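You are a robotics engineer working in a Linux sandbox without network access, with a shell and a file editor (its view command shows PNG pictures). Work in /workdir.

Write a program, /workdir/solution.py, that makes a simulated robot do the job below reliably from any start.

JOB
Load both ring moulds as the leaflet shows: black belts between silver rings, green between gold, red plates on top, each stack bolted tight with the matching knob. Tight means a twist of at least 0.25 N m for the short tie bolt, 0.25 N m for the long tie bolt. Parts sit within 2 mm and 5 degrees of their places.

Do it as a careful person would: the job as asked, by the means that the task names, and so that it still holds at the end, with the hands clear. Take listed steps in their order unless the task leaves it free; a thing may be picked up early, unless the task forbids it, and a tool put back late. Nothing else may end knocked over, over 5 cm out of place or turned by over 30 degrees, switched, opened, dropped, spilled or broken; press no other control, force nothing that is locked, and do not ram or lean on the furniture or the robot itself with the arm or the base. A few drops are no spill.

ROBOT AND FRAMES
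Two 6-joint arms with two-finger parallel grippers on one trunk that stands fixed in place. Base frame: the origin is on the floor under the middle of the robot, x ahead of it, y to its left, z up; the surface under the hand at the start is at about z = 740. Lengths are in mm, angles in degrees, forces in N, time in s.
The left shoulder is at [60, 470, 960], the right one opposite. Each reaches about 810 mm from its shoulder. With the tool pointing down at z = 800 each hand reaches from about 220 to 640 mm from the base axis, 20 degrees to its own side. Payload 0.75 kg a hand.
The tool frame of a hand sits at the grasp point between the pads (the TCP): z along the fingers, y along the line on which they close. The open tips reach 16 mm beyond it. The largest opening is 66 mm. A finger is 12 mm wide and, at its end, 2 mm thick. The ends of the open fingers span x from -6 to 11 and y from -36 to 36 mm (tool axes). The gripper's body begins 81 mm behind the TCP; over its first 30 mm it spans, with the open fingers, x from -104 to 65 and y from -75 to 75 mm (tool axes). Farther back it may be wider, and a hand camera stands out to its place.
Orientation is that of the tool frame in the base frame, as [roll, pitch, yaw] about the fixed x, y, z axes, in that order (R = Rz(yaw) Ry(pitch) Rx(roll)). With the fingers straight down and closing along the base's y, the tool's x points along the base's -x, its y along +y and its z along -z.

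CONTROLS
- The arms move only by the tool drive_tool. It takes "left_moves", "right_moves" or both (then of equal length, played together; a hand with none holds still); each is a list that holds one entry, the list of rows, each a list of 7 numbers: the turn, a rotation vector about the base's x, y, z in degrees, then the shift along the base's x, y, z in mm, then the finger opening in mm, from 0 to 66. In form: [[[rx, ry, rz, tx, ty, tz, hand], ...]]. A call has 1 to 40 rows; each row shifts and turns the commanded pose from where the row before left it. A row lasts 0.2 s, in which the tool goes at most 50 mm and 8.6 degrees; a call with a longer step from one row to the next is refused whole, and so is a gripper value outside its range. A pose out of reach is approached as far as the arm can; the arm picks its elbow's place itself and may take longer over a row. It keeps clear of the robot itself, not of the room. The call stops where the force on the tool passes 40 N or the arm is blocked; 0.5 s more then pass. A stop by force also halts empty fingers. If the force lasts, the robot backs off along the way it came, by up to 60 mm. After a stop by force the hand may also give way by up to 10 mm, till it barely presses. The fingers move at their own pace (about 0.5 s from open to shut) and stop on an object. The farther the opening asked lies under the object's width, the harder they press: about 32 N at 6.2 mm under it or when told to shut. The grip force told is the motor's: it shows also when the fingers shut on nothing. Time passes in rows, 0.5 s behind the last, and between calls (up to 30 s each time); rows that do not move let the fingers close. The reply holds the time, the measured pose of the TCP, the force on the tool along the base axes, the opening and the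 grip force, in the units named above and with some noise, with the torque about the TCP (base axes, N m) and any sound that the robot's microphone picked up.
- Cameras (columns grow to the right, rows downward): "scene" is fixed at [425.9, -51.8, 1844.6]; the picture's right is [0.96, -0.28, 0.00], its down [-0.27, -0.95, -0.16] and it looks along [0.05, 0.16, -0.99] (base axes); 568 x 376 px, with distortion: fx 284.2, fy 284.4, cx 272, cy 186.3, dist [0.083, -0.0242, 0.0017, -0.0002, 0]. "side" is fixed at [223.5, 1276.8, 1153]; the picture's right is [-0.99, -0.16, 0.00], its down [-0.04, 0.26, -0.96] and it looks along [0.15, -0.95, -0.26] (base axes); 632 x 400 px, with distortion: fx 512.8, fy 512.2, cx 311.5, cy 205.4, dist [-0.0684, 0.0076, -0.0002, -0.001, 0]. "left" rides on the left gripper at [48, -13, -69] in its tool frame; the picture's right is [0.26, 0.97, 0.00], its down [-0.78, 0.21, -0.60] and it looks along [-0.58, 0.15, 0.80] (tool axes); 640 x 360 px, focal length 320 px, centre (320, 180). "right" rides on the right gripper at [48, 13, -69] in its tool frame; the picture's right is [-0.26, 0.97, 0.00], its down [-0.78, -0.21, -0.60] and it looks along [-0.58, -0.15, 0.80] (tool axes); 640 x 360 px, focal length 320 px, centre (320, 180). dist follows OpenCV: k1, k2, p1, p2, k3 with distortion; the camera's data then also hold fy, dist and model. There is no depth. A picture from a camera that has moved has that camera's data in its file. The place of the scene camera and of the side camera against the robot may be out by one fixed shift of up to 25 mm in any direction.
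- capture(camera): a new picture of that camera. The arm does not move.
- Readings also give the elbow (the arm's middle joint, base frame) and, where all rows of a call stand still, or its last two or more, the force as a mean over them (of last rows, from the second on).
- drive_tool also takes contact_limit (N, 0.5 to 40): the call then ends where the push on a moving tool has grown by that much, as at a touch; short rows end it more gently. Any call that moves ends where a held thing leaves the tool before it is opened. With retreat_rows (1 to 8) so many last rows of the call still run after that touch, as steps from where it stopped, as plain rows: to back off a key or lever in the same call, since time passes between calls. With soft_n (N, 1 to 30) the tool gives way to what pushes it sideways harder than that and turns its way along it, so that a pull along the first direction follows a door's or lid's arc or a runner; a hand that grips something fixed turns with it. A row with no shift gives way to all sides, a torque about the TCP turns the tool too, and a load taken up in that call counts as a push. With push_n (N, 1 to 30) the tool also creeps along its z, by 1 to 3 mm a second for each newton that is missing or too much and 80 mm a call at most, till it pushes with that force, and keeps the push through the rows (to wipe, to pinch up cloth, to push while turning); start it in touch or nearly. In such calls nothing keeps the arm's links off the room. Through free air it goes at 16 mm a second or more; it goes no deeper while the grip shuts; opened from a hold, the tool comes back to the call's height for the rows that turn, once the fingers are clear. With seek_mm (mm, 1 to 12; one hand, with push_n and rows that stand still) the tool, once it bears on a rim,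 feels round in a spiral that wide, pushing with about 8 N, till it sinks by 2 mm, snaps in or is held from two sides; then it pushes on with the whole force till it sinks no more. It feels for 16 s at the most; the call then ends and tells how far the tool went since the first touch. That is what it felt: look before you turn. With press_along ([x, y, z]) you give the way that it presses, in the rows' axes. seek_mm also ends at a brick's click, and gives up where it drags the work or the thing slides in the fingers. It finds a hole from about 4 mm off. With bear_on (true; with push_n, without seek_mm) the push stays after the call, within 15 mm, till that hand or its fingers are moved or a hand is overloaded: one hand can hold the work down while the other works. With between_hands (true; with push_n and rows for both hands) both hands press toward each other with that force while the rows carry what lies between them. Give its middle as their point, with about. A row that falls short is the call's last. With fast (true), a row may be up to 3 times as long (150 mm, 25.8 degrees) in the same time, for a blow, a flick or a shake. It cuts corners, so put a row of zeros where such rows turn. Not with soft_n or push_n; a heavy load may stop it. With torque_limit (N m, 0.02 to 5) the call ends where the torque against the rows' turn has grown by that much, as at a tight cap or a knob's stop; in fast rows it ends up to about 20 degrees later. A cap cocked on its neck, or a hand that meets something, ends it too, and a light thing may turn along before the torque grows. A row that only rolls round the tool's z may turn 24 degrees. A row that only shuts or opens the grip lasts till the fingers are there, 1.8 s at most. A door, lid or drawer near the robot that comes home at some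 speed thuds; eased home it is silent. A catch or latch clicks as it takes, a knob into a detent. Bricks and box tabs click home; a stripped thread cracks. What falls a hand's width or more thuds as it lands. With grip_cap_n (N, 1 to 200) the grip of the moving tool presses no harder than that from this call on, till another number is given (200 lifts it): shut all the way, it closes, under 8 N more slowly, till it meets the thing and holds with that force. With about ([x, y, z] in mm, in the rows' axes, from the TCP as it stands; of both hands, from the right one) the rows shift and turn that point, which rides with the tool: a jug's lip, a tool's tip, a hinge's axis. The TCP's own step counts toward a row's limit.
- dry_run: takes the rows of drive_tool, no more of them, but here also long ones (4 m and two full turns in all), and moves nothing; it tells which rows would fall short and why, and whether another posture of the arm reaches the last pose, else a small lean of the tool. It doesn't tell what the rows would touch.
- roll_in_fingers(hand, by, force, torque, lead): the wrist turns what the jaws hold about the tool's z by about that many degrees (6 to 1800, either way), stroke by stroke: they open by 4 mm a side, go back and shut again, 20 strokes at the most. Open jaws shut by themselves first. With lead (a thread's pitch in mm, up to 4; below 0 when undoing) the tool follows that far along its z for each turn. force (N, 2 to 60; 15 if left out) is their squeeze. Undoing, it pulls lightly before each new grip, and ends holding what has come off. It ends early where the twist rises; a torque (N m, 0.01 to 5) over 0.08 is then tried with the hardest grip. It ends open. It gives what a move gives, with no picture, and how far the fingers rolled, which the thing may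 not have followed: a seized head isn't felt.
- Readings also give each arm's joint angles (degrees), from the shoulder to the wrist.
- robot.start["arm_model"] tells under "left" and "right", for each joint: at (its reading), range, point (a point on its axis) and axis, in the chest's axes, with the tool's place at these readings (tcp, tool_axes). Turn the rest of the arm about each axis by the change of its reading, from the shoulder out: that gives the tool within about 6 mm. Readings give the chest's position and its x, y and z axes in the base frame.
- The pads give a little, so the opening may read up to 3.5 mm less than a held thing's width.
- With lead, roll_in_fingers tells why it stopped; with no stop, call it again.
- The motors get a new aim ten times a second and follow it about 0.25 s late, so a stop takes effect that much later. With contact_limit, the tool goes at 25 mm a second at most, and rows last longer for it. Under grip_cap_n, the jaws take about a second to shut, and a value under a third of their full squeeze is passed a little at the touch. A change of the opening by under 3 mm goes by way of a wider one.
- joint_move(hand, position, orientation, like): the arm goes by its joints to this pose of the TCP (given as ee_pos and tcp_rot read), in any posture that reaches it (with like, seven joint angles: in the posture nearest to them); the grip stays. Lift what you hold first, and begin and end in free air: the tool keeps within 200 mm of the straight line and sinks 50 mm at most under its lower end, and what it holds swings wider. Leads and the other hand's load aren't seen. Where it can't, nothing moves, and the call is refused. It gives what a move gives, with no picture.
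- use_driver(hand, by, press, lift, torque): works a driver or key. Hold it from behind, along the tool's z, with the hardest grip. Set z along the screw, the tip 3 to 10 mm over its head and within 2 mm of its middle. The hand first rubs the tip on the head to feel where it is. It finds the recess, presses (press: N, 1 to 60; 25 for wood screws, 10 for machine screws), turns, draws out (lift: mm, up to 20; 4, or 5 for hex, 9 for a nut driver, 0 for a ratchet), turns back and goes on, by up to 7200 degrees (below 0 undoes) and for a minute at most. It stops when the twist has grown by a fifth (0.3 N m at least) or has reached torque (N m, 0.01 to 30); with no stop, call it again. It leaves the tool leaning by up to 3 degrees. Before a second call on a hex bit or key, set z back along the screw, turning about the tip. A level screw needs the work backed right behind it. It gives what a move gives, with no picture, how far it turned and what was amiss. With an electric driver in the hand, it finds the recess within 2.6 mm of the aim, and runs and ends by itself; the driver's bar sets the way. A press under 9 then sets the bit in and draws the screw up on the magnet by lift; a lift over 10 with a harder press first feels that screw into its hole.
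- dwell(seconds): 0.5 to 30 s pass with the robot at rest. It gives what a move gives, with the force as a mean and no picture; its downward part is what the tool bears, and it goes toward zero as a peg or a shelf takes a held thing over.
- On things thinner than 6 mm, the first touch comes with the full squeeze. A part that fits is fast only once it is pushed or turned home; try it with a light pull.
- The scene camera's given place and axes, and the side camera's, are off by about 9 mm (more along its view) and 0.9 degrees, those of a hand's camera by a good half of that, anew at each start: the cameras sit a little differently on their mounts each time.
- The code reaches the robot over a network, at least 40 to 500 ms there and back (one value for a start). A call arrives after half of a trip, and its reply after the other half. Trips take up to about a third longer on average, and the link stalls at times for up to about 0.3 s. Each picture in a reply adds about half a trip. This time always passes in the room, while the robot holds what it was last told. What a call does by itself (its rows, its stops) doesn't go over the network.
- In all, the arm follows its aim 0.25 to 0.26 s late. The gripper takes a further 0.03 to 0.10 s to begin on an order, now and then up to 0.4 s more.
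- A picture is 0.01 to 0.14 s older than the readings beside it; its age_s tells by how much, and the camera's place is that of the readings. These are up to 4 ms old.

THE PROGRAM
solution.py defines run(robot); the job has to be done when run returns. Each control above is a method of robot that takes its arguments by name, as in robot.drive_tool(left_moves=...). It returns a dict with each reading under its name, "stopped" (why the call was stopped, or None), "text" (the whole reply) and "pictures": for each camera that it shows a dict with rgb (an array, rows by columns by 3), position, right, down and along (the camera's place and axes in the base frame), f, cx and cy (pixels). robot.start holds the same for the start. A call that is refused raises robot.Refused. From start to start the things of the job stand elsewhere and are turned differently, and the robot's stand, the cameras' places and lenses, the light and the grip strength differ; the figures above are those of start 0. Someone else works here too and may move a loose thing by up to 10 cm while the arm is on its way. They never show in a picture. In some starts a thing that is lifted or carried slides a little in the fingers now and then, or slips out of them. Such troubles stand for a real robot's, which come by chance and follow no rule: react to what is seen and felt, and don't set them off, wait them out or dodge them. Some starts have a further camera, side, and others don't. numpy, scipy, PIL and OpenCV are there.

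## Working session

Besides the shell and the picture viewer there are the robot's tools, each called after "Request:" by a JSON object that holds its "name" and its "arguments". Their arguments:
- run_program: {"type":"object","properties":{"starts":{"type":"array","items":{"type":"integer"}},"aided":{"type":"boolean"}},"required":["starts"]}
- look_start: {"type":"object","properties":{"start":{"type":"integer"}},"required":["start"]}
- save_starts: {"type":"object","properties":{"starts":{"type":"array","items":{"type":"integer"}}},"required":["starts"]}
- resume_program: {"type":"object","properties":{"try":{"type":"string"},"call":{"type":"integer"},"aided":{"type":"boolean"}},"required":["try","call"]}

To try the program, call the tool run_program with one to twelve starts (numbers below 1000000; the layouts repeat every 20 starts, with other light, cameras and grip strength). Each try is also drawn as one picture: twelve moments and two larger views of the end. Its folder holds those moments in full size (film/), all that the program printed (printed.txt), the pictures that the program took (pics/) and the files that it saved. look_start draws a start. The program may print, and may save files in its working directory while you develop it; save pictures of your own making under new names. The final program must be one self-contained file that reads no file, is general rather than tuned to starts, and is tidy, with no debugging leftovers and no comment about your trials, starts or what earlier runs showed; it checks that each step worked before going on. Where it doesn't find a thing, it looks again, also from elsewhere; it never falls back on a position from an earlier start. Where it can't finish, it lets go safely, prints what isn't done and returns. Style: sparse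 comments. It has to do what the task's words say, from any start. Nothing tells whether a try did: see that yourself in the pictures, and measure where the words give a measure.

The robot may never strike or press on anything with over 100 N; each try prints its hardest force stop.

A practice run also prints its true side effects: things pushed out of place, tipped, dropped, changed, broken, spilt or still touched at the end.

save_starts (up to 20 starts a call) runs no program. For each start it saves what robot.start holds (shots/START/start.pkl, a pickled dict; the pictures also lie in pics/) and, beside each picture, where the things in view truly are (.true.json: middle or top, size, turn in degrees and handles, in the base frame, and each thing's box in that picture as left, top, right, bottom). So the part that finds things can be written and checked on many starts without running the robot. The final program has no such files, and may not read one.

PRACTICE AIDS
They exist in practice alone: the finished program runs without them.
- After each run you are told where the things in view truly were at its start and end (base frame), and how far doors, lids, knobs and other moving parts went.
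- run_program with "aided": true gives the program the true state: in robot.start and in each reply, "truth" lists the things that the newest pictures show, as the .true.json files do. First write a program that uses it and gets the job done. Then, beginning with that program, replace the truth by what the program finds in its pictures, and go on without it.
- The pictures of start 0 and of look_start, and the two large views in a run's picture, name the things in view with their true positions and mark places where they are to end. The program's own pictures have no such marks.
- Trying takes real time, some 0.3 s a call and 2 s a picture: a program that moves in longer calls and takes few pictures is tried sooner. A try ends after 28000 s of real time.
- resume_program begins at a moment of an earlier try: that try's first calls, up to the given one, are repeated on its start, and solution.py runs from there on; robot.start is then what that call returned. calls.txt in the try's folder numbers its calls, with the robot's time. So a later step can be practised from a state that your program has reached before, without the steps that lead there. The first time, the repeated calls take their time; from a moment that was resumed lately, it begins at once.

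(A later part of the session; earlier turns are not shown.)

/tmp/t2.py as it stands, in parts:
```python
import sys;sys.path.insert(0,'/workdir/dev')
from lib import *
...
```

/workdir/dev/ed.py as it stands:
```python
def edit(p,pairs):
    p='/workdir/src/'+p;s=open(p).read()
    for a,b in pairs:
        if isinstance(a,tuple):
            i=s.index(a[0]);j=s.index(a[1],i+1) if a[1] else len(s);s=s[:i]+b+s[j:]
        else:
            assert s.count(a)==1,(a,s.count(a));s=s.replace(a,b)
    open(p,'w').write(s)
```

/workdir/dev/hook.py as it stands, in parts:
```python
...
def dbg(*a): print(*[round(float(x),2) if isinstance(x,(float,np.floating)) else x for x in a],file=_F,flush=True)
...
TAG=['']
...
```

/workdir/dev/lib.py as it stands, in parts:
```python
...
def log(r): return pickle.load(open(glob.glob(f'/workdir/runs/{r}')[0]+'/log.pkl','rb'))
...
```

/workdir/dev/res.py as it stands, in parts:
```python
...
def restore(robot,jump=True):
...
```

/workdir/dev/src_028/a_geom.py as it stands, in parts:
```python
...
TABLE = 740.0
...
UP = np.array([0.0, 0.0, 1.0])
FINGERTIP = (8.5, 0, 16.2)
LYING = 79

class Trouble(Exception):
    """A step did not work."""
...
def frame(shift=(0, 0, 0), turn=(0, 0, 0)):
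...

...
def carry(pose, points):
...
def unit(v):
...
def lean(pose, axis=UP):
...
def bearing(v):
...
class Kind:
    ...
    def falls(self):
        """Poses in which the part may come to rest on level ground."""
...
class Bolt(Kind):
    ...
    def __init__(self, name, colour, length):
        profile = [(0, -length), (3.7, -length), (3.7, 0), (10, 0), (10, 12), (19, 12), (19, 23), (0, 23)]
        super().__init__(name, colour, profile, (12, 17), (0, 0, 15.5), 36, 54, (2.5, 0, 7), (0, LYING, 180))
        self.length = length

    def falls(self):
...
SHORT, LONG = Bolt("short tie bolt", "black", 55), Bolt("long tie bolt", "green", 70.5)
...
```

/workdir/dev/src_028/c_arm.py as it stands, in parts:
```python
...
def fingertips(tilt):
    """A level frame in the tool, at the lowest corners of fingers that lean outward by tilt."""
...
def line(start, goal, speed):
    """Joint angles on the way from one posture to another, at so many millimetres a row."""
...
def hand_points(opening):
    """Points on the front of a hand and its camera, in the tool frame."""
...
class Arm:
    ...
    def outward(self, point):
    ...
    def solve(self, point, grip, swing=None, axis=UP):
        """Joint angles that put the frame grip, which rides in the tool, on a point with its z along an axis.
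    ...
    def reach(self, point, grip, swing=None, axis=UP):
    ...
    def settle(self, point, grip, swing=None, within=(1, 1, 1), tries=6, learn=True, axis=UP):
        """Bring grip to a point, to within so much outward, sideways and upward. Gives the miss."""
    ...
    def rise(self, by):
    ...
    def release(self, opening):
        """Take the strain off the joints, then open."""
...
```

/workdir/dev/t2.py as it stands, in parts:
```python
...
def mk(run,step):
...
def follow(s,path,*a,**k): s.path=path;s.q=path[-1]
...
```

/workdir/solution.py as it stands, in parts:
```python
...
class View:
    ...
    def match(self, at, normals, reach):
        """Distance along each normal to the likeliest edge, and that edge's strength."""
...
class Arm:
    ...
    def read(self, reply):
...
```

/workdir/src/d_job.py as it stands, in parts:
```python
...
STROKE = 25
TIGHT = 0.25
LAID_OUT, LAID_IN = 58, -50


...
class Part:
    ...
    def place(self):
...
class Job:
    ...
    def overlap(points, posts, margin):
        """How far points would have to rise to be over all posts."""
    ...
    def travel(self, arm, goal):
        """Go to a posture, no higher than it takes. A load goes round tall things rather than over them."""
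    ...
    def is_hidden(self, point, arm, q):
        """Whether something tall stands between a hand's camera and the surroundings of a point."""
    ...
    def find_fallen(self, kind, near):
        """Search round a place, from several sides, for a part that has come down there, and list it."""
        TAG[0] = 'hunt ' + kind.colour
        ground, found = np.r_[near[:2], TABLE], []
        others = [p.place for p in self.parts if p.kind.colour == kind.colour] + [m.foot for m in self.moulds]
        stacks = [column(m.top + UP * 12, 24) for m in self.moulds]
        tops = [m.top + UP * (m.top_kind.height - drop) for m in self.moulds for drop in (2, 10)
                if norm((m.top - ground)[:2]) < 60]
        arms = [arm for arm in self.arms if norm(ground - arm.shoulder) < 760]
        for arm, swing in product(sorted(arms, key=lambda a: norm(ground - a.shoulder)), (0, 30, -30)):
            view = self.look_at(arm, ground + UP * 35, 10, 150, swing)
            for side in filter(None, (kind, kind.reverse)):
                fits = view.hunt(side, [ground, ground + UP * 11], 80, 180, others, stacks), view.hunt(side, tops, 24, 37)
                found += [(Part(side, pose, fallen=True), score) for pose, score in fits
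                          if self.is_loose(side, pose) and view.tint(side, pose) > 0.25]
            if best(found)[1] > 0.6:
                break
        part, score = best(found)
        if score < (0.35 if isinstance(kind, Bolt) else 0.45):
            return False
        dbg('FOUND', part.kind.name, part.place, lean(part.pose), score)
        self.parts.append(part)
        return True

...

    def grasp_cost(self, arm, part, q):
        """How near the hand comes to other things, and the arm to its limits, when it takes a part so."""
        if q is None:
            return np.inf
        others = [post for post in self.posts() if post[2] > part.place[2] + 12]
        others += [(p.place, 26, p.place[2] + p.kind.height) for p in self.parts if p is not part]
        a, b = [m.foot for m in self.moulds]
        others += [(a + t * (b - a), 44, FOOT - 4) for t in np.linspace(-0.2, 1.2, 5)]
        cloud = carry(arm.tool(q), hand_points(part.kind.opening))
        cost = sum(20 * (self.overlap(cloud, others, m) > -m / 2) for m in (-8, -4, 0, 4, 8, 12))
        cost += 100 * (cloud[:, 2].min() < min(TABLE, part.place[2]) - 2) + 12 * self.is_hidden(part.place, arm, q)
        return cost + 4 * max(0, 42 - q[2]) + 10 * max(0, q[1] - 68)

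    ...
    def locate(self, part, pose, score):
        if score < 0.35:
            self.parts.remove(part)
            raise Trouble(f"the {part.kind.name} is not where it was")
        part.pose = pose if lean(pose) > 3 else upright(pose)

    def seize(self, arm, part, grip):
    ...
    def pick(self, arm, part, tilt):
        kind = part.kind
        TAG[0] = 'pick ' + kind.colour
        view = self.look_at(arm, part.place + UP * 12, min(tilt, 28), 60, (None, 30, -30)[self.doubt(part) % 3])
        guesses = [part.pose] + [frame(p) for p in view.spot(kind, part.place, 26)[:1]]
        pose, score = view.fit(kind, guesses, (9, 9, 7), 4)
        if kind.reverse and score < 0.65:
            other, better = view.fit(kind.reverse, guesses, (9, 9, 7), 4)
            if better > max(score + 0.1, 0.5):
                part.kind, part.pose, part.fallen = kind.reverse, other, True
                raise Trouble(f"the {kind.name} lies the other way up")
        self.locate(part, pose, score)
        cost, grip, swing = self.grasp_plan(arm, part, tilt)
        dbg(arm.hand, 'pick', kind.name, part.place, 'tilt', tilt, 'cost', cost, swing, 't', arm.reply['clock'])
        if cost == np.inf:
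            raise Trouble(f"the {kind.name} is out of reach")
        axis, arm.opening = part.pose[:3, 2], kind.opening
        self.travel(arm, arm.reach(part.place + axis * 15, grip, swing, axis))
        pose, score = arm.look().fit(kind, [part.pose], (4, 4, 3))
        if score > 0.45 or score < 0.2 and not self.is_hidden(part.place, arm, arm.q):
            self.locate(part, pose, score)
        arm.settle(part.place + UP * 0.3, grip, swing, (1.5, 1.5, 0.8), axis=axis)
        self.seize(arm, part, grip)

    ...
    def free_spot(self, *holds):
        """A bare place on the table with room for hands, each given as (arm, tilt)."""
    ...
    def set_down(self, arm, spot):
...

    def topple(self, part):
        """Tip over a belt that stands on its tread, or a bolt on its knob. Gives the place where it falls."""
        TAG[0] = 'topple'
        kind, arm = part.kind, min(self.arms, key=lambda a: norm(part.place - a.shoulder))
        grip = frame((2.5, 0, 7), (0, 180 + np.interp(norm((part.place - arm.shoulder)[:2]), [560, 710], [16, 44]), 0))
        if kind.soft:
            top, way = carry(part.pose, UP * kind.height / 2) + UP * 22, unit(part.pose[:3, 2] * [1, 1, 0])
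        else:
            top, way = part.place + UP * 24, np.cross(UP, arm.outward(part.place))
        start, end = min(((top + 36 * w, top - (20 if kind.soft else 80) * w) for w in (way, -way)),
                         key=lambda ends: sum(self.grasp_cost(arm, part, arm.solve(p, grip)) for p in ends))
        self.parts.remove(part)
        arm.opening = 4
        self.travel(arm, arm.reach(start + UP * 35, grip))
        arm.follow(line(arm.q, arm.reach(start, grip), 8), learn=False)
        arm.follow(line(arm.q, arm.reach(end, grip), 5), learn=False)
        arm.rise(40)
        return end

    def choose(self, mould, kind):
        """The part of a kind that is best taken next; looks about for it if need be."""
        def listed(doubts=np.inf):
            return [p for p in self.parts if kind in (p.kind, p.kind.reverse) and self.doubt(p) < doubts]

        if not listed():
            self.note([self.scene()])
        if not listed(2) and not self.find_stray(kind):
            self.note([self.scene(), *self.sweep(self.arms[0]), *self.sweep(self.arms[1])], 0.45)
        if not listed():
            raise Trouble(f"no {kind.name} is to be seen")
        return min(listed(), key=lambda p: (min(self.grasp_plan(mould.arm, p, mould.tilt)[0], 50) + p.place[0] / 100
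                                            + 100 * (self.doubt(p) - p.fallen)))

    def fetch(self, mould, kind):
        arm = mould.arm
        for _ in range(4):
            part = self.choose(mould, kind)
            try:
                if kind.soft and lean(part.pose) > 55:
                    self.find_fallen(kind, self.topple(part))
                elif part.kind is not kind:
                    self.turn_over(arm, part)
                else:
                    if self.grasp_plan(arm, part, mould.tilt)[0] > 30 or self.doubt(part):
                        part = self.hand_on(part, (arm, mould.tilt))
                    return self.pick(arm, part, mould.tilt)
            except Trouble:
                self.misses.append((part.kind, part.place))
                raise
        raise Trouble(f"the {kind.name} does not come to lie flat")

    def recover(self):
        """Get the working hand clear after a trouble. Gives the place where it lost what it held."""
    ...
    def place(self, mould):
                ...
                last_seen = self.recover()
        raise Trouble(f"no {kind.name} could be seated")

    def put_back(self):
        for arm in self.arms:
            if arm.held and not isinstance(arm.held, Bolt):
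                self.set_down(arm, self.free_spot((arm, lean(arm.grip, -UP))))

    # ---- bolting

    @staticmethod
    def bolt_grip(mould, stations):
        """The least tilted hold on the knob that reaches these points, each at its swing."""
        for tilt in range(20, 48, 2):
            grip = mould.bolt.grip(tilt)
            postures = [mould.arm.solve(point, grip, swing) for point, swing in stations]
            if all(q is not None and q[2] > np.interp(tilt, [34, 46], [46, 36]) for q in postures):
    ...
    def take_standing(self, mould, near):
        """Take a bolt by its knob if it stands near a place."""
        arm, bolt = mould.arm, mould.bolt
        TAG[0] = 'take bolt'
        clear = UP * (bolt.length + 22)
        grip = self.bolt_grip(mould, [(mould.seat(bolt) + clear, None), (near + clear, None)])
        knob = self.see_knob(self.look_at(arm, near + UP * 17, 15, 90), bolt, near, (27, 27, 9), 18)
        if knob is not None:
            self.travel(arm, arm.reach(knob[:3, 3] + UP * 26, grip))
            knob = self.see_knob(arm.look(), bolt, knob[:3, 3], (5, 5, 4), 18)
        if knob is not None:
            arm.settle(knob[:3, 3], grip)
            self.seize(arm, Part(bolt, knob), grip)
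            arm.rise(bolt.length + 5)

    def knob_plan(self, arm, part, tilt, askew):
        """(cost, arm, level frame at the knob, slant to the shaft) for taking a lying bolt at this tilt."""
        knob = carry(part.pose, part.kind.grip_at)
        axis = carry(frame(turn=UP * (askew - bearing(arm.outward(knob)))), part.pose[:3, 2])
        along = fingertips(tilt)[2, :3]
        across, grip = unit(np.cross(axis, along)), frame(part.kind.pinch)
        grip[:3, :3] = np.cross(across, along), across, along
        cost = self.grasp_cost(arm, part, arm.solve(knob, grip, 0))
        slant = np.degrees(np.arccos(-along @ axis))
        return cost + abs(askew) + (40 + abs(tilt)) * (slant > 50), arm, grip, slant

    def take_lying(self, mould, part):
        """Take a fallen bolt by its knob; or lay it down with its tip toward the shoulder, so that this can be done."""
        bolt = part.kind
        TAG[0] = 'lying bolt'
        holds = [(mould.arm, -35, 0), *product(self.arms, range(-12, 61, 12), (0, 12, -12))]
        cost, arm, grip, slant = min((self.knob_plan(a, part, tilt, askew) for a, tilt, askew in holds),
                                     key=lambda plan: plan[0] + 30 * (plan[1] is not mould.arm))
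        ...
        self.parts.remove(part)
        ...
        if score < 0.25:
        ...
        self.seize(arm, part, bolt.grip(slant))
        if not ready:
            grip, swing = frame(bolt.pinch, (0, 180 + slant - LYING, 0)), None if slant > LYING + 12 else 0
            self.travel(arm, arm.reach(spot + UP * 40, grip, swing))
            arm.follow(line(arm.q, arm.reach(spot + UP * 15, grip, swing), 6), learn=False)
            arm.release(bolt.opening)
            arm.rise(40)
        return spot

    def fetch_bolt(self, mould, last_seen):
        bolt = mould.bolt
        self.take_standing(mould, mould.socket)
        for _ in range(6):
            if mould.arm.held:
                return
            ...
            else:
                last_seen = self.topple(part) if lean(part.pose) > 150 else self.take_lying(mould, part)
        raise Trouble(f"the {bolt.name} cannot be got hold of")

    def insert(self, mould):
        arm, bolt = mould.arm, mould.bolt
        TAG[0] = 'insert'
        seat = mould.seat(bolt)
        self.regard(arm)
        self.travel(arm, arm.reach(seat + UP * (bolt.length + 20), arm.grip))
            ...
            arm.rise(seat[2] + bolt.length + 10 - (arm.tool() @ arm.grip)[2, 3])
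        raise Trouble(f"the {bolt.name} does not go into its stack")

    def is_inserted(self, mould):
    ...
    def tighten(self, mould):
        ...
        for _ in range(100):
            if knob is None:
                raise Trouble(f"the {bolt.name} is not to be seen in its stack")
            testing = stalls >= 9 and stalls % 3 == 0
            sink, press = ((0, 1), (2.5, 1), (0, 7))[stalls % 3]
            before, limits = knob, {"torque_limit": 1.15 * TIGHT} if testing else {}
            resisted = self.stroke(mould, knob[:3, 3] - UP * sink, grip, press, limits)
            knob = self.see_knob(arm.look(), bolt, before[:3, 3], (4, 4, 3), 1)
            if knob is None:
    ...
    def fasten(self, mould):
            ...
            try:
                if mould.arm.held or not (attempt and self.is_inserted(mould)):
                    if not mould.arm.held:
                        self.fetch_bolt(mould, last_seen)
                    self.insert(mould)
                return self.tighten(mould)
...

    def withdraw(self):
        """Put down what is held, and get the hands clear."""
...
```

```bash
cd /workdir; grep -E "STEP|NUDGE|TROUBLE|FOUND|RETRY| pick " runs/029_start100/dbg.txt | cut -c1-110 | sed -n 1,48p; grep -B6 -A8 "fingers missed the green" runs/029_start109/dbg.txt | cut -c1-150
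```

```text
STEP 0 silver black belt call 64
left pick black belt [359.3 429.8 739.4] tilt 24 cost 0.0 None t 115.3
NUDGE [2.3 2.7 2.8] 8.34
STEP 1 gold green belt call 91
right pick green belt [ 414.  -329.   738.8] tilt 28 cost 0.0 None t 160.4
STEP 2 silver silver ring call 109
left pick silver ring [357.1 -83.  740.4] tilt 24 cost 0.0 None t 194.1
STEP 3 gold gold ring call 128
right pick gold ring [ 374.2 -225.   739. ] tilt 28 cost 0.0 None t 224.3
STEP 4 silver black belt call 146
left pick black belt [377.3 240.4 739.3] tilt 24 cost 0.0 None t 255.2
NUDGE [ 1.  -0.5  2. ] 4.53
NUDGE [ 0.9 -0.6  1.8] 4.09
NUDGE [ 0.8 -0.4  1.8] 4.06
STEP 5 gold green belt call 181
left pick green belt [491.3 429.4 739.2] tilt 24 cost 0.0 None t 312.1
right pick green belt [410.1   7.1 739.3] tilt 28 cost 0.0 None t 340.5
STEP 6 silver silver ring call 213
right pick silver ring [ 506.  -256.   739.2] tilt 24 cost 0.0 None t 370.8
left pick silver ring [370.6   0.5 740.3] tilt 24 cost 0.0 None t 397.3
STEP 7 gold gold ring call 242
right pick gold ring [ 501.3 -124.3  738.8] tilt 28 cost 0.0 None t 424.4
STEP 8 silver black belt call 258
left pick black belt [383.1 137.6 739.7] tilt 24 cost 0.0 None t 450.8
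STEP 9 gold green belt call 275
left pick green belt [562.4 200.2 739.2] tilt 24 cost 0.0 None t 479.6
right pick green belt [409.9   8.  739. ] tilt 28 cost 0.0 None t 507.7
STEP 10 silver silver ring call 307
right pick silver ring [ 602.2 -130.6  739. ] tilt 24 cost 0.0 None t 540.4
TROUBLE stopped in row 8 (right hand): the held thing left the tool; the commanded pose is now the measured on
RETRY [ 562.2 -154.4  779.8]
FOUND silver ring [ 601.5 -132.2  738.4] 0.29 0.65
right pick silver ring [ 600.9 -132.   739. ] tilt 24 cost 0.0 None t 576.9
TROUBLE stopped in row 11 (right hand): the held thing left the tool; the commanded pose is now the measured o
RETRY [ 501.9 -108.3  774.5]
FOUND silver ring [ 581.7 -144.8  739.1] 1.05 0.65
TROUBLE the silver ring is not where it was
RETRY None
TROUBLE the silver ring is not where it was
RETRY None
FOUND upturned silver ring [500.  111.2 769.2] 48.1 0.45
TROUBLE the upturned silver ring is not where it was
RETRY None
right pick silver ring [ 582.1 -145.2  739.2] tilt 24 cost 0.0 None t 1173.5
left pick silver ring [369.8  -1.4 740.2] tilt 24 cost 0.0 None t 1205.1
STEP 11 gold gold ring call 538
right pick gold ring [ 516.7 -352.8  738.5] tilt 28 cost 0.0 None t 1238.1
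STEP 12 silver black belt call 554
free 483.0 [400.   0. 740.]
   v97 green belt [689.5 134.5 739.5] d [-2.5 -3.5 -0.5] lean [0.  0.3] sc 0.92
left pick green belt [689.5 134.5 739.5] tilt 40 cost 0.0 None t 792.5
   v98 green belt [688.8 134.4 740.4] d [-0.7 -0.1  0.9] lean [0.  0.4] sc 0.8
   settle [688.8 134.4 740.7] miss [0.4 0.7 3.5] calls 6
   gap 0.0 25.7
TROUBLE the fingers missed the green belt
RETRY None
3 green[688. 130.] red[464. 260.] red[562. 268.]
free 483.0 [400.   0. 740.]
   v99 green belt [685.7 127.9 739.3] d [-2.3 -2.1 -0.7] lean [-0.1  0.3] sc 0.96
left pick green belt [685.7 127.9 739.3] tilt 40 cost 0.0 None t 826.7
   v100 green belt [685.2 126.8 740.4] d [-0.5 -1.1  1.1] lean [0.1 0.3] sc 0.77
   settle [685.2 126.8 740.7] miss [ 0.6  1.1 -0.7] calls 2
   gap 4.6 33.1
```

```bash
cd /workdir; python3 dev/tw.py 029 | sed 's/([^)]*)//g'; grep -h -A12 "held thing left" runs/029_*/dbg.txt | grep -E "^FOUND" | cut -c1-80
```

```text
100 S grip 29.8 tilt 20 n 39 z -0.5 22 1 1 1 1 1 1 0 0 -0!
100 L grip 29.8 tilt 32 n 38 z -1.0 23 11 4 0 7 0 1 -0 0 0!
101 S grip 26.2 tilt 22 n 39 z -1.4 15 1 0 1 1 0 0 0 1 0!
101 L grip 26.2 tilt 24 n 39 z -1.2 36 9 7 4 2 3 0 -0 0 7 -0!
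103 S grip 26.4 tilt 44 n 41 z -0.8 11 1 1 0 1 2 -0 1 1 -1!
103 L grip 26.4 tilt 20 n 39 z -1.2 24 4 1 1 7 0 0 5 0 -0!
105 S grip 33.3 tilt 44 n 40 z -0.9 31 1 14 1 0 2 -0 0 2 0 0!
105 L grip 33.3 tilt 20 n 39 z -0.9 24 18 0 -0 10 -0 0 1 -0 -0!
106 S grip 26.6 tilt 20 n 42 z -1.1 18 2 0 0 0 0 0 0 0 0 0 0 0!
106 L grip 26.6 tilt 22 n 38 z -1.2 27 16 1 0 1 0 0 0 1 0!
108 S grip 20.9 tilt 20 n 39 z -1.2 38 1 1 3 1 16 -0 0 1 3 -0!
108 L grip 20.9 tilt 20 n 39 z -1.0 39 3 6 11 -0 1 2 0 2 2 -0!
109 S grip 33.0 tilt 36 n 39 z -1.1 38 7 4 1 0 16 0 0 8 -0 0!
109 L grip 33.0 tilt 34 n 39 z -0.8 14 2 6 0 5 -0 0 15 5 0!
111 S grip 33.2 tilt 20 n 39 z -1.5 18 8 9 3 8 0 0 5 0 0!
111 L grip 33.2 tilt 20 n 39 z -1.4 37 7 8 3 0 4 0 0 14 0 0!
113 S grip 33.1 tilt 20 n 39 z -1.1 11 5 11 0 6 0 0 0 0 0!
113 L grip 33.1 tilt 20 n 39 z -0.8 39 11 19 0 0 6 0 0 0 8 0!
117 S grip 31.0 tilt 34 n 45 z -1.5 18 23 0 0 7 0 0 0 0 0 0 -0 0 19 3 0!
117 L grip 31.0 tilt 20 n 39 z -1.4 33 15 8 -0 0 1 -1 0 6 0 -0!
119 S grip 32.4 tilt 44 n 39 z -0.8 38 10 5 1 -0 1 2 -0 7 -0 -1!
119 L grip 32.4 tilt 24 n 39 z -1.3 11 15 0 0 4 0 0 7 0 -0!
FOUND silver ring [ 601.5 -132.2  738.4] 0.29 0.65
FOUND silver ring [ 581.7 -144.8  739.1] 1.05 0.65
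FOUND black belt [406.8 383.9 738.4] 0.34 0.93
FOUND silver ring [ 622.4 -157.5  737.7] 0.35 0.68
FOUND silver ring [371.1  -0.7 739.6] 0.29 0.73
FOUND red plate [431.4 -24.5 740.4] 0.88 0.69
FOUND gold ring [ 481.7 -261.8  739.4] 0.14 0.8
FOUND black belt [471.7 -89.3 779.2] 79.56 0.51
FOUND green belt [678.3 179.7 737. ] 0.11 0.98
FOUND green belt [616.2  79.3 740.1] 0.38 0.97
FOUND red plate [416.7 266.1 738.9] 0.87 0.77
FOUND red plate [380.9 -11.9 740.4] 0.87 0.71
FOUND short tie bolt [509.8 369.  749.6] 77.45 0.5
FOUND silver ring [399.1   1.5 739. ] 0.16 0.76
FOUND silver ring [396.3   2.4 738.8] 0.15 0.76
FOUND silver ring [388.   20.5 739.5] 0.4 0.7
```

```bash
cd /workdir; grep -B3 "silver ring is not where" runs/029_start100/dbg.txt | grep -v hunt| cut -c1-150; grep -B2 "right pick silver ring \[ 582" runs/029_start100/dbg.txt | cut -c1-150;  grep -B1 "is not where" runs/029_start1{01,03,08,11}/dbg.txt | grep -v bolt | cut -c1-170
```

```text
   LOOK 40 -35 -28
   v103 silver ring [551.7  54.1 752.2] d [-14.3  -3.9  12.2] lean [-0.3  0.8] sc 0.06
   v103 upturned silver ring [571.5  54.  751.4] d [ 5.5 -4.  11.4] lean [0.1 0.2] sc 0.07
TROUBLE the silver ring is not where it was
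--
   LOOK 37 -35 -28
   v119 silver ring [556.9  54.4 734.1] d [-9.1 -5.6 -5.9] lean [ 0.6 -0.2] sc 0.05
   v119 upturned silver ring [575.   51.4 745.8] d [ 9.  -8.6  5.8] lean [0. 0.] sc 0.07
TROUBLE the silver ring is not where it was
--
free 483.0 [400.   0. 740.]
   v123 upturned silver ring [495.3 109.3 765.5] d [-4.7 -1.9 -3.7] lean [ 39.8 -11.5] sc 0.2
   v123 silver ring [496.5 100.8 763.5] d [ -3.6 -10.5  -5.7] lean [ 40.9 -11.7] sc 0.2
TROUBLE the upturned silver ring is not where it was
free 486.6 [382.   0. 740.]
   v139 silver ring [ 582.1 -145.2  739.2] d [ 0.4 -0.5  0.1] lean [ 0.3 -0. ] sc 0.76
right pick silver ring [ 582.1 -145.2  739.2] tilt 24 cost 0.0 None t 1173.5
runs/029_start101/dbg.txt-   v36 green belt [ 415.4 -400.   749.2] d [ 5.4 -2.   9.2] lean [-0.2 -0. ] sc 0.04
runs/029_start101/dbg.txt:TROUBLE the green belt is not where it was
--
runs/029_start103/dbg.txt-   v94 upturned silver ring [ 601.  -262.   741.5] d [-3.   6.   1.5] lean [0. 0.] sc 0.0
runs/029_start103/dbg.txt:TROUBLE the silver ring is not where it was
--
runs/029_start103/dbg.txt-   v121 black belt [ 465.5 -158.1  766.6] d [ 3.1  1.7 -2.6] lean [44.9 -0. ] sc 0.19
runs/029_start103/dbg.txt:TROUBLE the black belt is not where it was
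--
runs/029_start108/dbg.txt-   v32 green belt [ 266.2 -427.1  745.2] d [-11.8  -9.1   5.2] lean [0. 0.] sc 0.03
runs/029_start108/dbg.txt:TROUBLE the green belt is not where it was
--
--
runs/029_start111/dbg.txt-   v45 black belt [361.2 366.1 745.9] d [ 9.2 -7.9  5.9] lean [-0.  -0.1] sc 0.02
runs/029_start111/dbg.txt:TROUBLE the black belt is not where it was
--
```

```bash
cd /workdir; cat > /tmp/p8.py <<'E'
import sys;sys.path.insert(0,'/workdir/dev')
from ed import edit
edit('d_job.py',[
('''                self.misses.append((part.kind, part.place))
''','''                if not any(a.held for a in self.arms):
                    self.misses.append((part.kind, part.place))
'''),
('(0.35 if isinstance(kind, Bolt) else 0.45)','(0.35 if isinstance(kind, Bolt) else 0.45 if kind.soft else 0.52)'),
('''        cost += 100 * (cloud[:, 2].min() < min(TABLE, part.place[2]) - 2) + 12 * self.is_hidden(part.place, arm, q)
''','''        body = cloud[hand_points(0)[:, 2] < -20]
        cost += 5 * max(0, self.overlap(body, others, 0)) + 12 * self.is_hidden(part.place, arm, q)
        cost += 100 * (cloud[:, 2].min() < min(TABLE, part.place[2]) - 2) + 20 * max(0, TABLE + 6 - body[:, 2].min())
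'''),
(('    def knob_plan','        self.parts.remove(part)\n        ready'),'''    def knob_plan(self, part, arm, tilt, swing, askew):
        """(cost, arm, level frame at the knob, swing, slant to the shaft) for a way to take a lying bolt."""
        knob = carry(part.pose, part.kind.grip_at)
        axis = carry(frame(turn=UP * (askew - swing - bearing(arm.outward(knob)))), part.pose[:3, 2])
        along = fingertips(tilt)[2, :3]
        across, grip = unit(np.cross(axis, along)), frame(part.kind.pinch)
        grip[:3, :3] = np.cross(across, along), across, along
        cost = self.grasp_cost(arm, part, arm.solve(knob, grip, swing)) + abs(askew) + abs(swing) / 3
        slant = np.degrees(np.arccos(-along @ axis))
        return cost + (40 + abs(tilt)) * (slant > 50), arm, grip, swing, slant

    def take_lying(self, mould, part):
        """Take a fallen bolt by its knob; or lay it down with its tip toward the shoulder, so that this can be done."""
        bolt = part.kind
        TAG[0] = 'lying bolt'
        holds = [(mould.arm, -35, 0, 0), *product(self.arms, range(-12, 49, 12), (0, 30, -30), range(-36, 37, 12))]
        cost, arm, grip, swing, slant = min((self.knob_plan(part, *hold) for hold in holds),
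                                            key=lambda plan: plan[0] + 30 * (plan[1] is not mould.arm))
        dbg(arm.hand, 'lying', part.place, part.pose[:3, 2], 'cost', cost, 'slant', slant)
'''),
])
E
python3 /tmp/p8.py; cd dev; cat > t6.py <<'E'
from t2 import *
job=mk('029_start104',16);L,R=job.arms;job.parts=[]
rng=np.random.default_rng(0)
cases=[(617,12,-114),(652,-28,37)]+[(rng.uniform(430,680),rng.uniform(-60,120),rng.uniform(0,360)) for i in range(10)]
for x,y,b in cases:
    p=Part(SHORT,frame((x,y,752),UP*b)@frame(turn=(0,79,0)));t=time.time()
    if min(norm((p.place-m.foot)[:2]) for m in job.moulds)<50: continue
    H=list(product(job.arms, range(-12, 49, 12), (0, 30, -30), range(-36, 37, 12)))
    r=sorted([(job.knob_plan(p,*h),h) for h in H],key=lambda e:e[0][0])
    old=[e for e in r if e[1][2]==0 and abs(e[1][3])<13][0]
    f=lambda e:(round(e[0][0]) if e[0][0]<1e9 else 'inf',e[1][0].hand[0],*e[1][1:],round(e[0][4]))
    print(round(x),round(y),round(b),'old',f(old),'new',*[f(e) for e in r[:2]],round(time.time()-t,1))
E
python3 t6.py
```

```text
617 12 -114 old (439, 'l', 48, 0, 0, 95) new (367, 'l', 48, 0, 36, 117) (385, 'l', 48, 0, -24, 77) 1.2
652 -28 37 old ('inf', 'l', -12, 0, -12, 74) new ('inf', 'l', -12, 0, -36, 70) ('inf', 'l', -12, 0, -24, 72) 1.4
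589 -11 15 old (437, 'l', 48, 0, 12, 98) new (437, 'l', 48, 0, 12, 98) (451, 'l', 48, 0, 0, 106) 1.2
434 86 329 old (40, 'l', 0, 0, 0, 79) new (40, 'l', 0, 0, 0, 79) (50, 'l', 0, 30, 0, 79) 0.9
582 71 196 old (164, 'l', 24, 0, 0, 66) new (34, 'l', 36, 30, -24, 43) (86, 'l', 24, 30, -12, 56) 1.2
664 87 1 old (191, 'l', 48, 0, 0, 119) new (116, 'l', 48, 0, -24, 126) (128, 'l', 48, 0, -36, 127) 1.3
644 -54 263 old (568, 'r', 36, 0, -12, 52) new (568, 'r', 36, 0, -12, 52) (608, 'r', 36, 0, -24, 47) 1.3
474 95 195 old (40, 'l', 0, 0, 0, 79) new (34, 'l', 36, 30, -24, 43) (40, 'l', 0, 0, 0, 79) 0.9
505 16 10 old (256, 'l', 36, 0, 0, 100) new (188, 'l', 24, 0, -24, 100) (200, 'l', 24, 0, -36, 102) 1.1
461 61 233 old (40, 'l', 0, 0, 0, 79) new (40, 'l', 0, 0, 0, 79) (46, 'r', 36, -30, -36, 43) 0.9
584 9 359 old (328, 'l', 36, 0, 12, 102) new (172, 'l', 48, 0, -24, 125) (268, 'l', 36, 0, 24, 96) 1.2
675 63 234 old ('inf', 'l', -12, 0, -12, 82) new ('inf', 'l', -12, 0, -36, 86) ('inf', 'l', -12, 0, -24, 84) 1.4
```

```bash
cd /workdir; cat > /tmp/p9.py <<'E'
import sys;sys.path.insert(0,'/workdir/dev')
from ed import edit
old=open('/workdir/runs/029_start100/solution.py').read()
blk=old[old.index('    def knob_plan'):old.index('        self.parts.remove(part)\n        ready')]
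edit('d_job.py',[(('    def knob_plan','        self.parts.remove(part)\n        ready'),blk)])
E
python3 /tmp/p9.py; cd dev; cat > t6.py <<'E'
from t2 import *
import re
for d in sorted(glob.glob('/workdir/runs/02[89]_*')):
    t=open(d+'/dbg.txt').read().split('\n');st=None;seen=set()
    for i,l in enumerate(t):
        if l.startswith('STEP'): st=int(l.split()[1])
        m=re.match(r'(\w+) lying \[(.*?)\] \[(.*?)\] cost (\S+) slant (\S+)',l)
        if not m or float(m[4])<60: continue
        job=mk(d.split('/')[-1],st);job.parts=[];mould=job.moulds[st-16]
        pl,ax=np.array(m[2].split(),float),np.array(m[3].split(),float)
        if tuple((pl[:2]/20).round()) in seen: continue
        seen.add(tuple((pl[:2]/20).round()))
        p=Part(mould.bolt,frame(pl,UP*bearing(ax))@frame(turn=(0,np.degrees(np.arccos(ax[2])),0)))
        H=[(mould.arm, -35, 0), *product(job.arms, range(-12, 61, 12), (0, 12, -12))]
        e=min([(job.knob_plan(h[0],p,*h[1:]),h) for h in H],key=lambda e:e[0][0]+30*(e[1][0] is not mould.arm))
        nxt=[x[:45] for x in t[i+1:i+6] if x.startswith(('ANCHOR','TROUBLE','   gap'))]
        print(d[-12:],pl[:2].round(),m[1][0],m[4],m[5],'->',np.round(e[0][0]),e[1][0].hand[0],e[1][1:],round(e[0][3]),nxt)
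E
python3 t6.py
```

```text
/028_start10 [663. 304.] l 124 80.41 -> 104 l (12, -12) 81 ['   gap 35.0 33.3']
/028_start12 [521. 132.] l 92 90.39 -> 92 l (0, -12) 90 ['   gap 36.1 33.5']
/028_start12 [ 674. -222.] r 164 72.99 -> 164 r (24, 0) 71 ['   gap 35.7 33.3']
/028_start14 [503.  87.] l 120 80.07 -> 132 l (12, 0) 71 ['TROUBLE the short tie bolt is not where it wa']
/028_start15 [539. -92.] r 120 48.36 -> 441.0 r (12, 0) 64 ['ANCHOR [18.   1.6 44.3] [ 37.2 477.4  17.8   ', 'TROUBLE the long tie bolt is not where it was']
/028_start17 [536.  27.] l 104 72.46 -> 104 l (24, 0) 74 ['TROUBLE the short tie bolt is not where it wa']
/028_start18 [660. 388.] l 92 85.04 -> 92 l (12, 0) 87 ['   gap 34.3 33.2']
s/028_start2 [ 615. -110.] r 164 73.46 -> 164 r (24, 0) 74 ['   gap 35.3 32.9']
s/028_start6 [653. -29.] r inf 43.66 -> inf r (-35, 0) 44 ['TROUBLE the right hand cannot reach [664.0, -']
s/028_start7 [531. 148.] l 120 47.87 -> 236.0 l (24, 0) 48 ['   gap 35.1 33.0']
029_start103 [534. -24.] l 150.09 67.27 -> 139.0 l (24, 0) 68 ['   gap 0.0 20.1', 'TROUBLE the fingers missed the short tie bolt']
029_start103 [ 541. -454.] r 144 76.96 -> 153.0 r (12, -12) 72 ['   gap 36.4 26.0']
029_start104 [621.  14.] r 222.2 35.06 -> 517.0 l (48, -12) 85 ['ANCHOR [ 0.2 20.3 49.7] [ 40.1 572.9 -28.1   ', 'TROUBLE stopped in row 9 (right hand): the fo']
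029_start106 [466. 142.] l 84 80.96 -> 84 l (12, 12) 81 ['TROUBLE the short tie bolt is not where it wa']
029_start106 [478. 415.] l 104 67.66 -> 124 l (12, 12) 67 ['   gap 36.7 26.9']
029_start106 [510. 369.] l 160 77.45 -> 312.0 l (0, 0) 78 ['   gap 35.5 26.5']
029_start108 [426.  40.] l 120 86.5 -> 112 l (12, 0) 75 ['TROUBLE the short tie bolt is not where it wa']
029_start111 [ 573. -138.] r 64 82.4 -> 64 r (12, 12) 80 ['   gap 36.5 33.0']
029_start117 [541.  28.] l 284 66.79 -> 284 l (24, 0) 69 ['TROUBLE the short tie bolt is not where it wa']
029_start117 [641.  66.] l 203.32 88.02 -> 199.0 l (36, 0) 88 ['   gap 35.4 31.7']
029_start117 [ 703. -222.] r 76 114.78 -> 76 r (36, 0) 114 ['   gap 35.5 30.6']
```

```bash
cd /workdir; grep -h -E "FOUND .*bolt" runs/029_*/dbg.txt | awk '{ if ($(NF-1)>150 || $(NF-1)<20) print }'; cat > /tmp/p10.py <<'E'
import sys;sys.path.insert(0,'/workdir/dev')
from ed import edit
edit('d_job.py',[
('def grasp_cost(self, arm, part, q):','def grasp_cost(self, arm, part, q, opening=None):'),
('hand_points(part.kind.opening))','hand_points(opening or part.kind.opening))'),
(('    def topple','    def choose'),'''    def shove_plan(self, part, arm, turn):
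        """(cost, arm, frame at the fingertips, start, end) of a push against a part."""
        kind, tilt = part.kind, np.interp(norm((part.place - arm.shoulder)[:2]), [560, 750], [16, 52])
        if kind.soft:
            touch, way = carry(part.pose, UP * kind.height / 2) + UP * 22, unit(turn * part.pose[:3, 2] * [1, 1, 0])
        else:
            touch = carry(part.pose, kind.grip_at) + UP * (40 if lean(part.pose) > 150 else 10)
            way = carry(frame(turn=UP * turn), arm.outward(touch))
        grip, track = frame((2.5, 0, 7), (0, 180 + tilt, 0)), touch + np.outer([-36, 0, 20 if kind.soft else 80], way)
        cost = max(self.grasp_cost(arm, part, arm.solve(point, grip), 4) for point in track)
        return cost + tilt / 4, arm, grip, track[0], track[-1]

    def shove(self, part):
        """Tip over a part that stands on end, or push a bolt into the open. Gives the place where it ends."""
        TAG[0] = 'shove'
        plans = [self.shove_plan(part, *way) for way in product(self.arms, (90, -90, 135, -135, 180))]
        cost, arm, grip, start, end = min(plans, key=lambda plan: plan[0])
        dbg(arm.hand, 'shove', cost, start, end)
        self.parts.remove(part)
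        if cost > BLOCKED:
            raise Trouble(f"no hand gets at the {part.kind.name}")
        arm.opening = 4
        self.travel(arm, arm.reach(start + UP * 35, grip))
        arm.follow(line(arm.q, arm.reach(start, grip), 8), learn=False)
        arm.follow(line(arm.q, arm.reach(end, grip), 5), learn=False)
        arm.rise(40)
        return end

'''),
('self.find_fallen(kind, self.topple(part))','self.find_fallen(kind, self.shove(part))'),
('self.topple(part) if','self.shove(part) if'),
('''        self.parts.remove(part)
        ready''','''        if cost > BLOCKED:
            return self.shove(part)
        self.parts.remove(part)
        ready'''),
('''        if cost == np.inf:
            raise Trouble(f"the {kind.name} is out of reach")''','''        if cost > BLOCKED:
            raise Trouble(f"the {arm.hand} hand does not get at the {kind.name}")'''),
('TIGHT = 0.25\n','TIGHT = 0.25\nBLOCKED = 350\n'),
])
E
python3 /tmp/p10.py; cd dev; cat > t7.py <<'E'
from t2 import *
for run,st,cases in (('029_start104',16,[(617,12,-114),(652,-28,37),(589,-11,15),(644,-54,263),(675,63,234)]),('028_start15',17,[(539,-92,-102)]),('028_start6',17,[(652,-28,37)])):
  job=mk(run,st);L,R=job.arms;job.parts=[]
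  for x,y,b in cases:
    p=Part(SHORT,frame((x,y,752),UP*b)@frame(turn=(0,79,0)))
    r=sorted([(job.shove_plan(p,*h),h) for h in product(job.arms,(90,-90,135,-135,180))],key=lambda e:e[0][0])
    print(x,y,*[(np.round(e[0][0]),e[1][0].hand[0],e[1][1],e[0][4].round().tolist()) for e in r[:2]])
E
python3 t7.py; cat res.py; grep -h " pick " ../runs/02[89]*/dbg.txt | sed 's/.*cost //' | awk '$1>20{print $1}' | sort -n | tr '\n' ' '
```

```text
617 12 (np.float64(364.0), 'l', 90, [663.0, 59.0, 765.0]) (np.float64(379.0), 'l', -90, [559.0, -63.0, 765.0])
652 -28 (np.float64(inf), 'l', 90, [714.0, 43.0, 765.0]) (np.float64(inf), 'l', -90, [614.0, -81.0, 765.0])
589 -11 (np.float64(360.0), 'l', 90, [656.0, 53.0, 765.0]) (np.float64(366.0), 'r', 90, [552.0, 54.0, 765.0])
644 -54 (np.float64(463.0), 'r', 135, [563.0, -55.0, 765.0]) (np.float64(475.0), 'r', -90, [688.0, -135.0, 765.0])
675 63 (np.float64(inf), 'l', 90, [712.0, 116.0, 765.0]) (np.float64(inf), 'l', -90, [621.0, -15.0, 765.0])
539 -92 (np.float64(411.0), 'r', 90, [487.0, -43.0, 765.0]) (np.float64(411.0), 'r', 135, [457.0, -96.0, 765.0])
652 -28 (np.float64(inf), 'l', 90, [714.0, 43.0, 765.0]) (np.float64(inf), 'l', -90, [614.0, -81.0, 765.0])
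# res.py RUN STEP expfile : writes /tmp/exp.py = state + restore() + expfile, and builds
import sys,pickle,base64,os
S=pickle.load(open(f'/workdir/runs/{sys.argv[1]}/log.pkl','rb'))['states'][int(sys.argv[2])]
def plain(o):
    import numpy as np
    if isinstance(o,np.ndarray): return ('arr',o.tolist())
    if isinstance(o,dict): return {k:plain(v) for k,v in o.items()}
    if isinstance(o,(list,tuple)): return [plain(v) for v in o]
    if isinstance(o,np.generic): return o.item()
    return o
open('/tmp/exp.py','w').write(f'''
_S={plain(S)!r}
def _un(o):
    if isinstance(o,tuple): return np.array(o[1])
    if isinstance(o,dict): return {{k:_un(v) for k,v in o.items()}}
    if isinstance(o,list): return [_un(v) for v in o]
    return o
def restore(robot,jump=True):
    S=_un(_S);st=dict(robot.dwell(seconds=.5))
    st['pictures']={{c:robot.capture(camera=c)['pictures'][c] for c in('left','right')}}
    robot.start=st;job=Job(robot);K={{k.name:k for k in(*LOOSE,SHORT,LONG)}};A={{a.hand:a for a in job.arms}}
    for a,s in zip(job.arms,S['arms']):
        a.__dict__.update(s);a.read(st)
        if jump: a.opening=a.gap;a.jump(a.q)
    for m,s in zip(job.moulds,S['moulds']):
        m.__dict__.update(s);m.top_kind=K[m.top_kind];m.arm=A[m.arm]
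    job.parts=[Part(K[k],p) for k,p in S['parts']];job.busy=A.get(S['busy']);job.scene_error=S['err']
    return job
'''+open(sys.argv[3]).read())
os.system('sh /workdir/dev/build.sh /tmp/exp.py')
inf 29.75 30.32 54.42 127.19 
```

```bash
cd /workdir; cat > /tmp/p11.py <<'E'
import sys;sys.path.insert(0,'/workdir/dev')
from ed import edit
edit('d_job.py',[
(('    def shove_plan','        dbg(arm.hand, \'shove\''),'''    def topple_plan(self, part, arm, sense):
        """(cost, arm, frame at the fingertips, start, end) of a push against a standing part."""
        kind, tilt = part.kind, np.interp(norm((part.place - arm.shoulder)[:2]), [560, 730], [16, 48])
        if kind.soft:
            touch, way = carry(part.pose, UP * kind.height / 2) + UP * 22, unit(part.pose[:3, 2] * [1, 1, 0])
        else:
            touch, way = part.place + UP * 24, np.cross(UP, arm.outward(part.place))
        grip = frame(PADS, (0, 180 + tilt, 0))
        track = touch + sense * np.outer([-36, 0, 20 if kind.soft else 80], way)
        cost = max(self.grasp_cost(arm, part, arm.solve(point, grip), 4) for point in track)
        return cost + tilt, arm, grip, track[0], track[-1]

    def topple(self, part):
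        """Tip over a belt that stands on its tread, or a bolt on its knob. Gives the place where it falls."""
        TAG[0] = 'topple'
        plans = [self.topple_plan(part, arm, sense) for arm in self.arms for sense in (1, -1)]
        cost, arm, grip, start, end = min(plans, key=lambda plan: plan[0])
'''),
('self.find_fallen(kind, self.shove(part))','self.find_fallen(kind, self.topple(part))'),
('self.shove(part) if','self.topple(part) if'),
('''        if cost > BLOCKED:
            return self.shove(part)
        self.parts.remove(part)
''','''        self.parts.remove(part)
        if cost > BLOCKED:
            raise Trouble(f"no hand gets at the {bolt.name}")
'''),
('''    def insert(self, mould):
        arm, bolt = mould.arm, mould.bolt
        TAG[0] = 'insert'
        seat = mould.seat(bolt)
''','''    def insert(self, mould, seat):
        """Lower the held bolt into a bore till its hub is at the seat, and let go."""
        arm, bolt = mould.arm, mould.bolt
        TAG[0] = 'insert'
'''),
('does not go into its stack','does not go into the bore'),
('self.insert(mould)','self.insert(mould, mould.seat(mould.bolt))'),
('''        """Take a bolt by its knob if it stands near a place."""''','''        """Take a bolt by its knob if it stands near a place. Gives that place, as well as it is known."""'''),
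('''        if knob is not None:
            arm.settle(knob[:3, 3], grip)
            self.seize(arm, Part(bolt, knob), grip)
            arm.rise(bolt.length + 5)
''','''        if knob is None:
            return near
        arm.settle(knob[:3, 3], grip)
        self.seize(arm, Part(bolt, knob), grip)
        arm.rise(bolt.length + 5)
        return knob[:3, 3]
'''),
('''        self.take_standing(mould, mould.socket)
''','''        mould.socket = self.take_standing(mould, mould.socket)
'''),
(('    def put_back','    # ---- bolting'),'''    def put_back(self):
        for arm, mould in product(self.arms, self.moulds):
            if arm is mould.arm and arm.held is mould.bolt:
                self.insert(mould, mould.socket)
            elif arm.held and not isinstance(arm.held, Bolt):
                self.set_down(arm, self.free_spot((arm, lean(arm.grip, -UP))))

'''),
])
edit('a_geom.py',[('FINGERTIP = (8.5, 0, 16.2)\n','FINGERTIP, PADS = (8.5, 0, 16.2), (2.5, 0, 7)\n'),('54, (2.5, 0, 7), (0','54, PADS, (0')])
E
python3 /tmp/p11.py; grep -n -A6 "DROP long" runs/028_start17/dbg.txt | cut -c1-100; cd dev; python3 - <<'E'
from lib import *
V=log('028_start17')['views']
print([(i,e['tag'],e['clock']) for i,e in enumerate(V) if 190<i<205])
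E
```

```text
520:DROP long tie bolt [ 601.5 -313.   926.1] gap 0.0
521-TROUBLE injected drop
522-   v195 long tie bolt [ 548.4 -116.   836.6] d [  3.2  -2.1 -10. ] lean [-1.   0.4] sc 0.14
523-bolt tilt 20
524-   v196 long tie bolt [ 578.1 -421.3  788.3] d [-17.    7.8 -22.2] lean [0.9 0.6] sc 0.25
525-   v197 hunt long tie bolt [ 572.9 -216.8  759.1] lean [-0.1  0.1] sc 0.57 tint 1.0
526-   v198 hunt long tie bolt [ 572.1 -216.   758.3] lean [-0.3 -0.2] sc 0.61 tint 1.0
[(191, 'turn', 1645.4), (192, 'take bolt', 1659.2), (193, 'take bolt', 1662.4), (194, 'insert', 1675.5), (195, 'insert', 1687.6), (196, 'take bolt', 1691.3), (197, 'hunt green', 1694.5), (198, 'hunt green', 1700.0), (199, 'hunt green', 1718.4), (200, 'hunt green', 1723.3), (201, 'hunt green', 1729.8), (202, 'hunt green', 1747.1), (203, 'hunt green', 1752.3), (204, 'hunt green', 1758.9)]
```

```bash
cd /workdir; cat > /tmp/p12.py <<'E'
import sys;sys.path.insert(0,'/workdir/dev')
from ed import edit
edit('d_job.py',[
('''    def insert(self, mould, seat):
        """Lower the held bolt into a bore till its hub is at the seat, and let go."""
        arm, bolt = mould.arm, mould.bolt
''','''    def insert(self, mould):
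        """Lower the held bolt through a stack, and let go."""
        arm, bolt, seat = mould.arm, mould.bolt, mould.seat(mould.bolt)
'''),
('does not go into the bore','does not go into its stack'),
('self.insert(mould, mould.seat(mould.bolt))','self.insert(mould)'),
(''' Gives that place, as well as it is known."""''','"""'),
('''        if knob is None:
            return near
        arm.settle(knob[:3, 3], grip)
        self.seize(arm, Part(bolt, knob), grip)
        arm.rise(bolt.length + 5)
        return knob[:3, 3]
''','''        if knob is not None:
            arm.settle(knob[:3, 3], grip)
            self.seize(arm, Part(bolt, knob), grip)
            arm.rise(bolt.length + 5)
'''),
('mould.socket = self.take_standing(mould, mould.socket)','self.take_standing(mould, mould.socket)'),
(('    def put_back','    # ---- bolting'),'''    def put_back(self, but=None):
        """Put what the hands hold on the table."""
        for arm in self.arms:
            if arm.held and arm is not but:
                tilt = lean(arm.grip, -UP)
                if isinstance(arm.held, Bolt):
                    self.lay_down(arm, self.free_spot((arm, tilt - LYING)))
                else:
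                    self.set_down(arm, self.free_spot((arm, tilt)))

'''),
(('''        if not ready:
            grip, swing''','    def fetch_bolt'),'''        if not ready:
            self.lay_down(arm, spot)
        return spot

    def lay_down(self, arm, spot):
        tilt = max(lean(arm.grip, -UP) - LYING, LAID_IN)
        grip, swing = frame(PADS, (0, 180 + tilt, 0)), None if tilt > 12 else 0
        self.travel(arm, arm.reach(spot + UP * 40, grip, swing))
        arm.follow(line(arm.q, arm.reach(spot + UP * 15, grip, swing), 6), learn=False)
        arm.release(arm.held.opening)
        arm.rise(40)

'''),
('''                if mould.arm.held or not (attempt''','''                self.put_back(but=mould.arm)
                if mould.arm.held or not (attempt'''),
])
E
python3 /tmp/p12.py; awk '$2>1683 && $2<1693' runs/028_start17/calls.txt; cat > /tmp/e5.py <<'E'
def run(robot):
    job=restore(robot);job.busy=job.arms[1];job.parts=[];job.bare=0
    m=job.moulds[1]
    for i in range(3):
        try:
            if not m.arm.held: job.fetch_bolt(m,np.array([572.,-216,760]))
            break
        except Trouble as e: dbg('TROUBLE',e);job.recover()
    dbg('R held',m.arm.held and m.arm.held.name)
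    job.withdraw()
    dbg('R withdrawn',m.arm.held)
    job.fetch_bolt(m,None);job.insert(m);dbg('R inserted',job.is_inserted(m))
E
python3 dev/res.py 028_start17 17 /tmp/e5.py
```

```text
855 1683.6 s drive_tool
856 1684.5 s joint_move
857 1687.6 s drive_tool
858 1687.8 s capture
859 1691.3 s drive_tool
860 1691.5 s capture
```

Request:
{"name": "resume_program", "arguments": {"try": "028_start17", "call": 856, "aided": true}}

```text
start 17: the program ran to its end; ended at 1956 s after 109 calls; force stops 0; side effects: none; picture: runs/030_start17/film.png
truly, at the start (base frame, mm): narrow raw belt middle [495.0, 385.0, 744.0], turned -64.0 degrees; narrow mould ring middle [408.0, -100.0, 749.0], turned -56.0 degrees; narrow raw belt middle [721.0, -291.0, 744.0], turned -119.0 degrees; narrow mould ring middle [504.0, -317.0, 749.0], turned -82.0 degrees; narrow raw belt middle [395.0, 85.0, 744.0], turned -68.0 degrees; narrow mould ring middle [597.0, -208.0, 749.0], turned -89.0 degrees; narrow raw belt middle [485.0, 119.0, 744.0], turned -94.0 degrees; closing plate middle [487.0, 211.0, 749.0], turned -89.0 degrees; wide raw belt middle [587.0, 127.0, 746.0], turned -72.0 degrees; wide mould ring middle [504.0, -405.0, 752.0], turned -111.0 degrees; wide raw belt middle [482.0, 295.0, 746.0], turned -106.0 degrees; wide mould ring middle [403.0, -325.0, 752.0], turned -115.0 degrees; wide raw belt middle [409.0, -454.0, 746.0], turned 43.0 degrees; wide mould ring middle [484.0, -228.0, 752.0], turned -89.0 degrees; wide raw belt middle [601.0, 229.0, 746.0], turned -45.0 degrees; closing plate middle [405.0, 200.0, 749.0], turned -88.0 degrees
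truly, at the end (base frame, mm): narrow raw belt middle [541.0, 5.0, 791.0], turned -95.0 degrees; narrow mould ring middle [540.0, 5.0, 778.0], turned -42.0 degrees; narrow raw belt middle [541.0, 5.0, 804.0], turned -69.0 degrees; narrow mould ring middle [540.0, 5.0, 790.0], turned -39.0 degrees; narrow raw belt middle [540.0, 5.0, 766.0], turned -62.0 degrees; narrow mould ring middle [541.0, 5.0, 803.0], turned -52.0 degrees; narrow raw belt middle [540.0, 5.0, 779.0], turned -116.0 degrees; closing plate middle [540.0, -105.0, 835.0], turned -133.0 degrees; wide raw belt middle [540.0, -105.0, 786.0], turned -109.0 degrees; wide mould ring middle [540.0, -105.0, 821.0], turned -85.0 degrees; wide raw belt middle [540.0, -105.0, 769.0], turned -164.0 degrees; wide mould ring middle [540.0, -105.0, 785.0], turned -105.0 degrees; wide raw belt middle [540.0, -105.0, 822.0], turned 46.0 degrees; wide mould ring middle [540.0, -105.0, 803.0], turned -84.0 degrees; wide raw belt middle [540.0, -105.0, 804.0], turned -101.0 degrees; closing plate middle [541.0, 5.0, 815.0], turned -98.0 degrees
```

```bash
cd /workdir; grep -E "^R |FOUND|TROUBLE|lying|shove|ANCHOR|strays|free|   in |   down " runs/030_start17/dbg.txt | cut -c1-150
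```

```text
FOUND long tie bolt [ 573.9 -219.1  758.6] 179.61 0.61
right shove 18.23 [ 558.1 -186.7  782.6] [ 609.  -291.   782.6]
FOUND long tie bolt [ 589.1 -260.7  758.2] 179.67 0.59
right shove 17.69 [ 602.3 -294.1  782.2] [ 559.7 -186.3  782.2]
FOUND long tie bolt [ 559.5 -197.2  757.6] 179.25 0.65
right shove 235.15 [ 542.3 -165.6  781.6] [ 597.9 -267.4  781.6]
FOUND long tie bolt [ 603.1 -272.7  749.5] 78.93 0.52
right lying [ 603.1 -272.7  749.5] [-0.4  0.9  0.2] cost 40 slant 78.93
free 490.08 [ 400. -354.  740.]
FOUND long tie bolt [ 389.5 -359.5  752.1] 76.27 0.48
right lying [ 389.5 -359.5  752.1] [0.9 0.3 0.2] cost 0 slant 41.27
R held long tie bolt
free 491.16 [ 396. -368.  740.]
R withdrawn None
strays [ 370. -382.  750.] [ 414. -372.  750.] [534.2  -3.8 756. ] [ 545.9 -114.4  756. ]
FOUND long tie bolt [ 378.2 -373.5  751.8] 80.33 0.43
right lying [ 378.2 -373.5  751.8] [0.9 0.3 0.2] cost 0 slant 45.33
   in [ 0.4 -0.  -9.6]
   down [ 1.4 -0.1  5.5]
R inserted True
```

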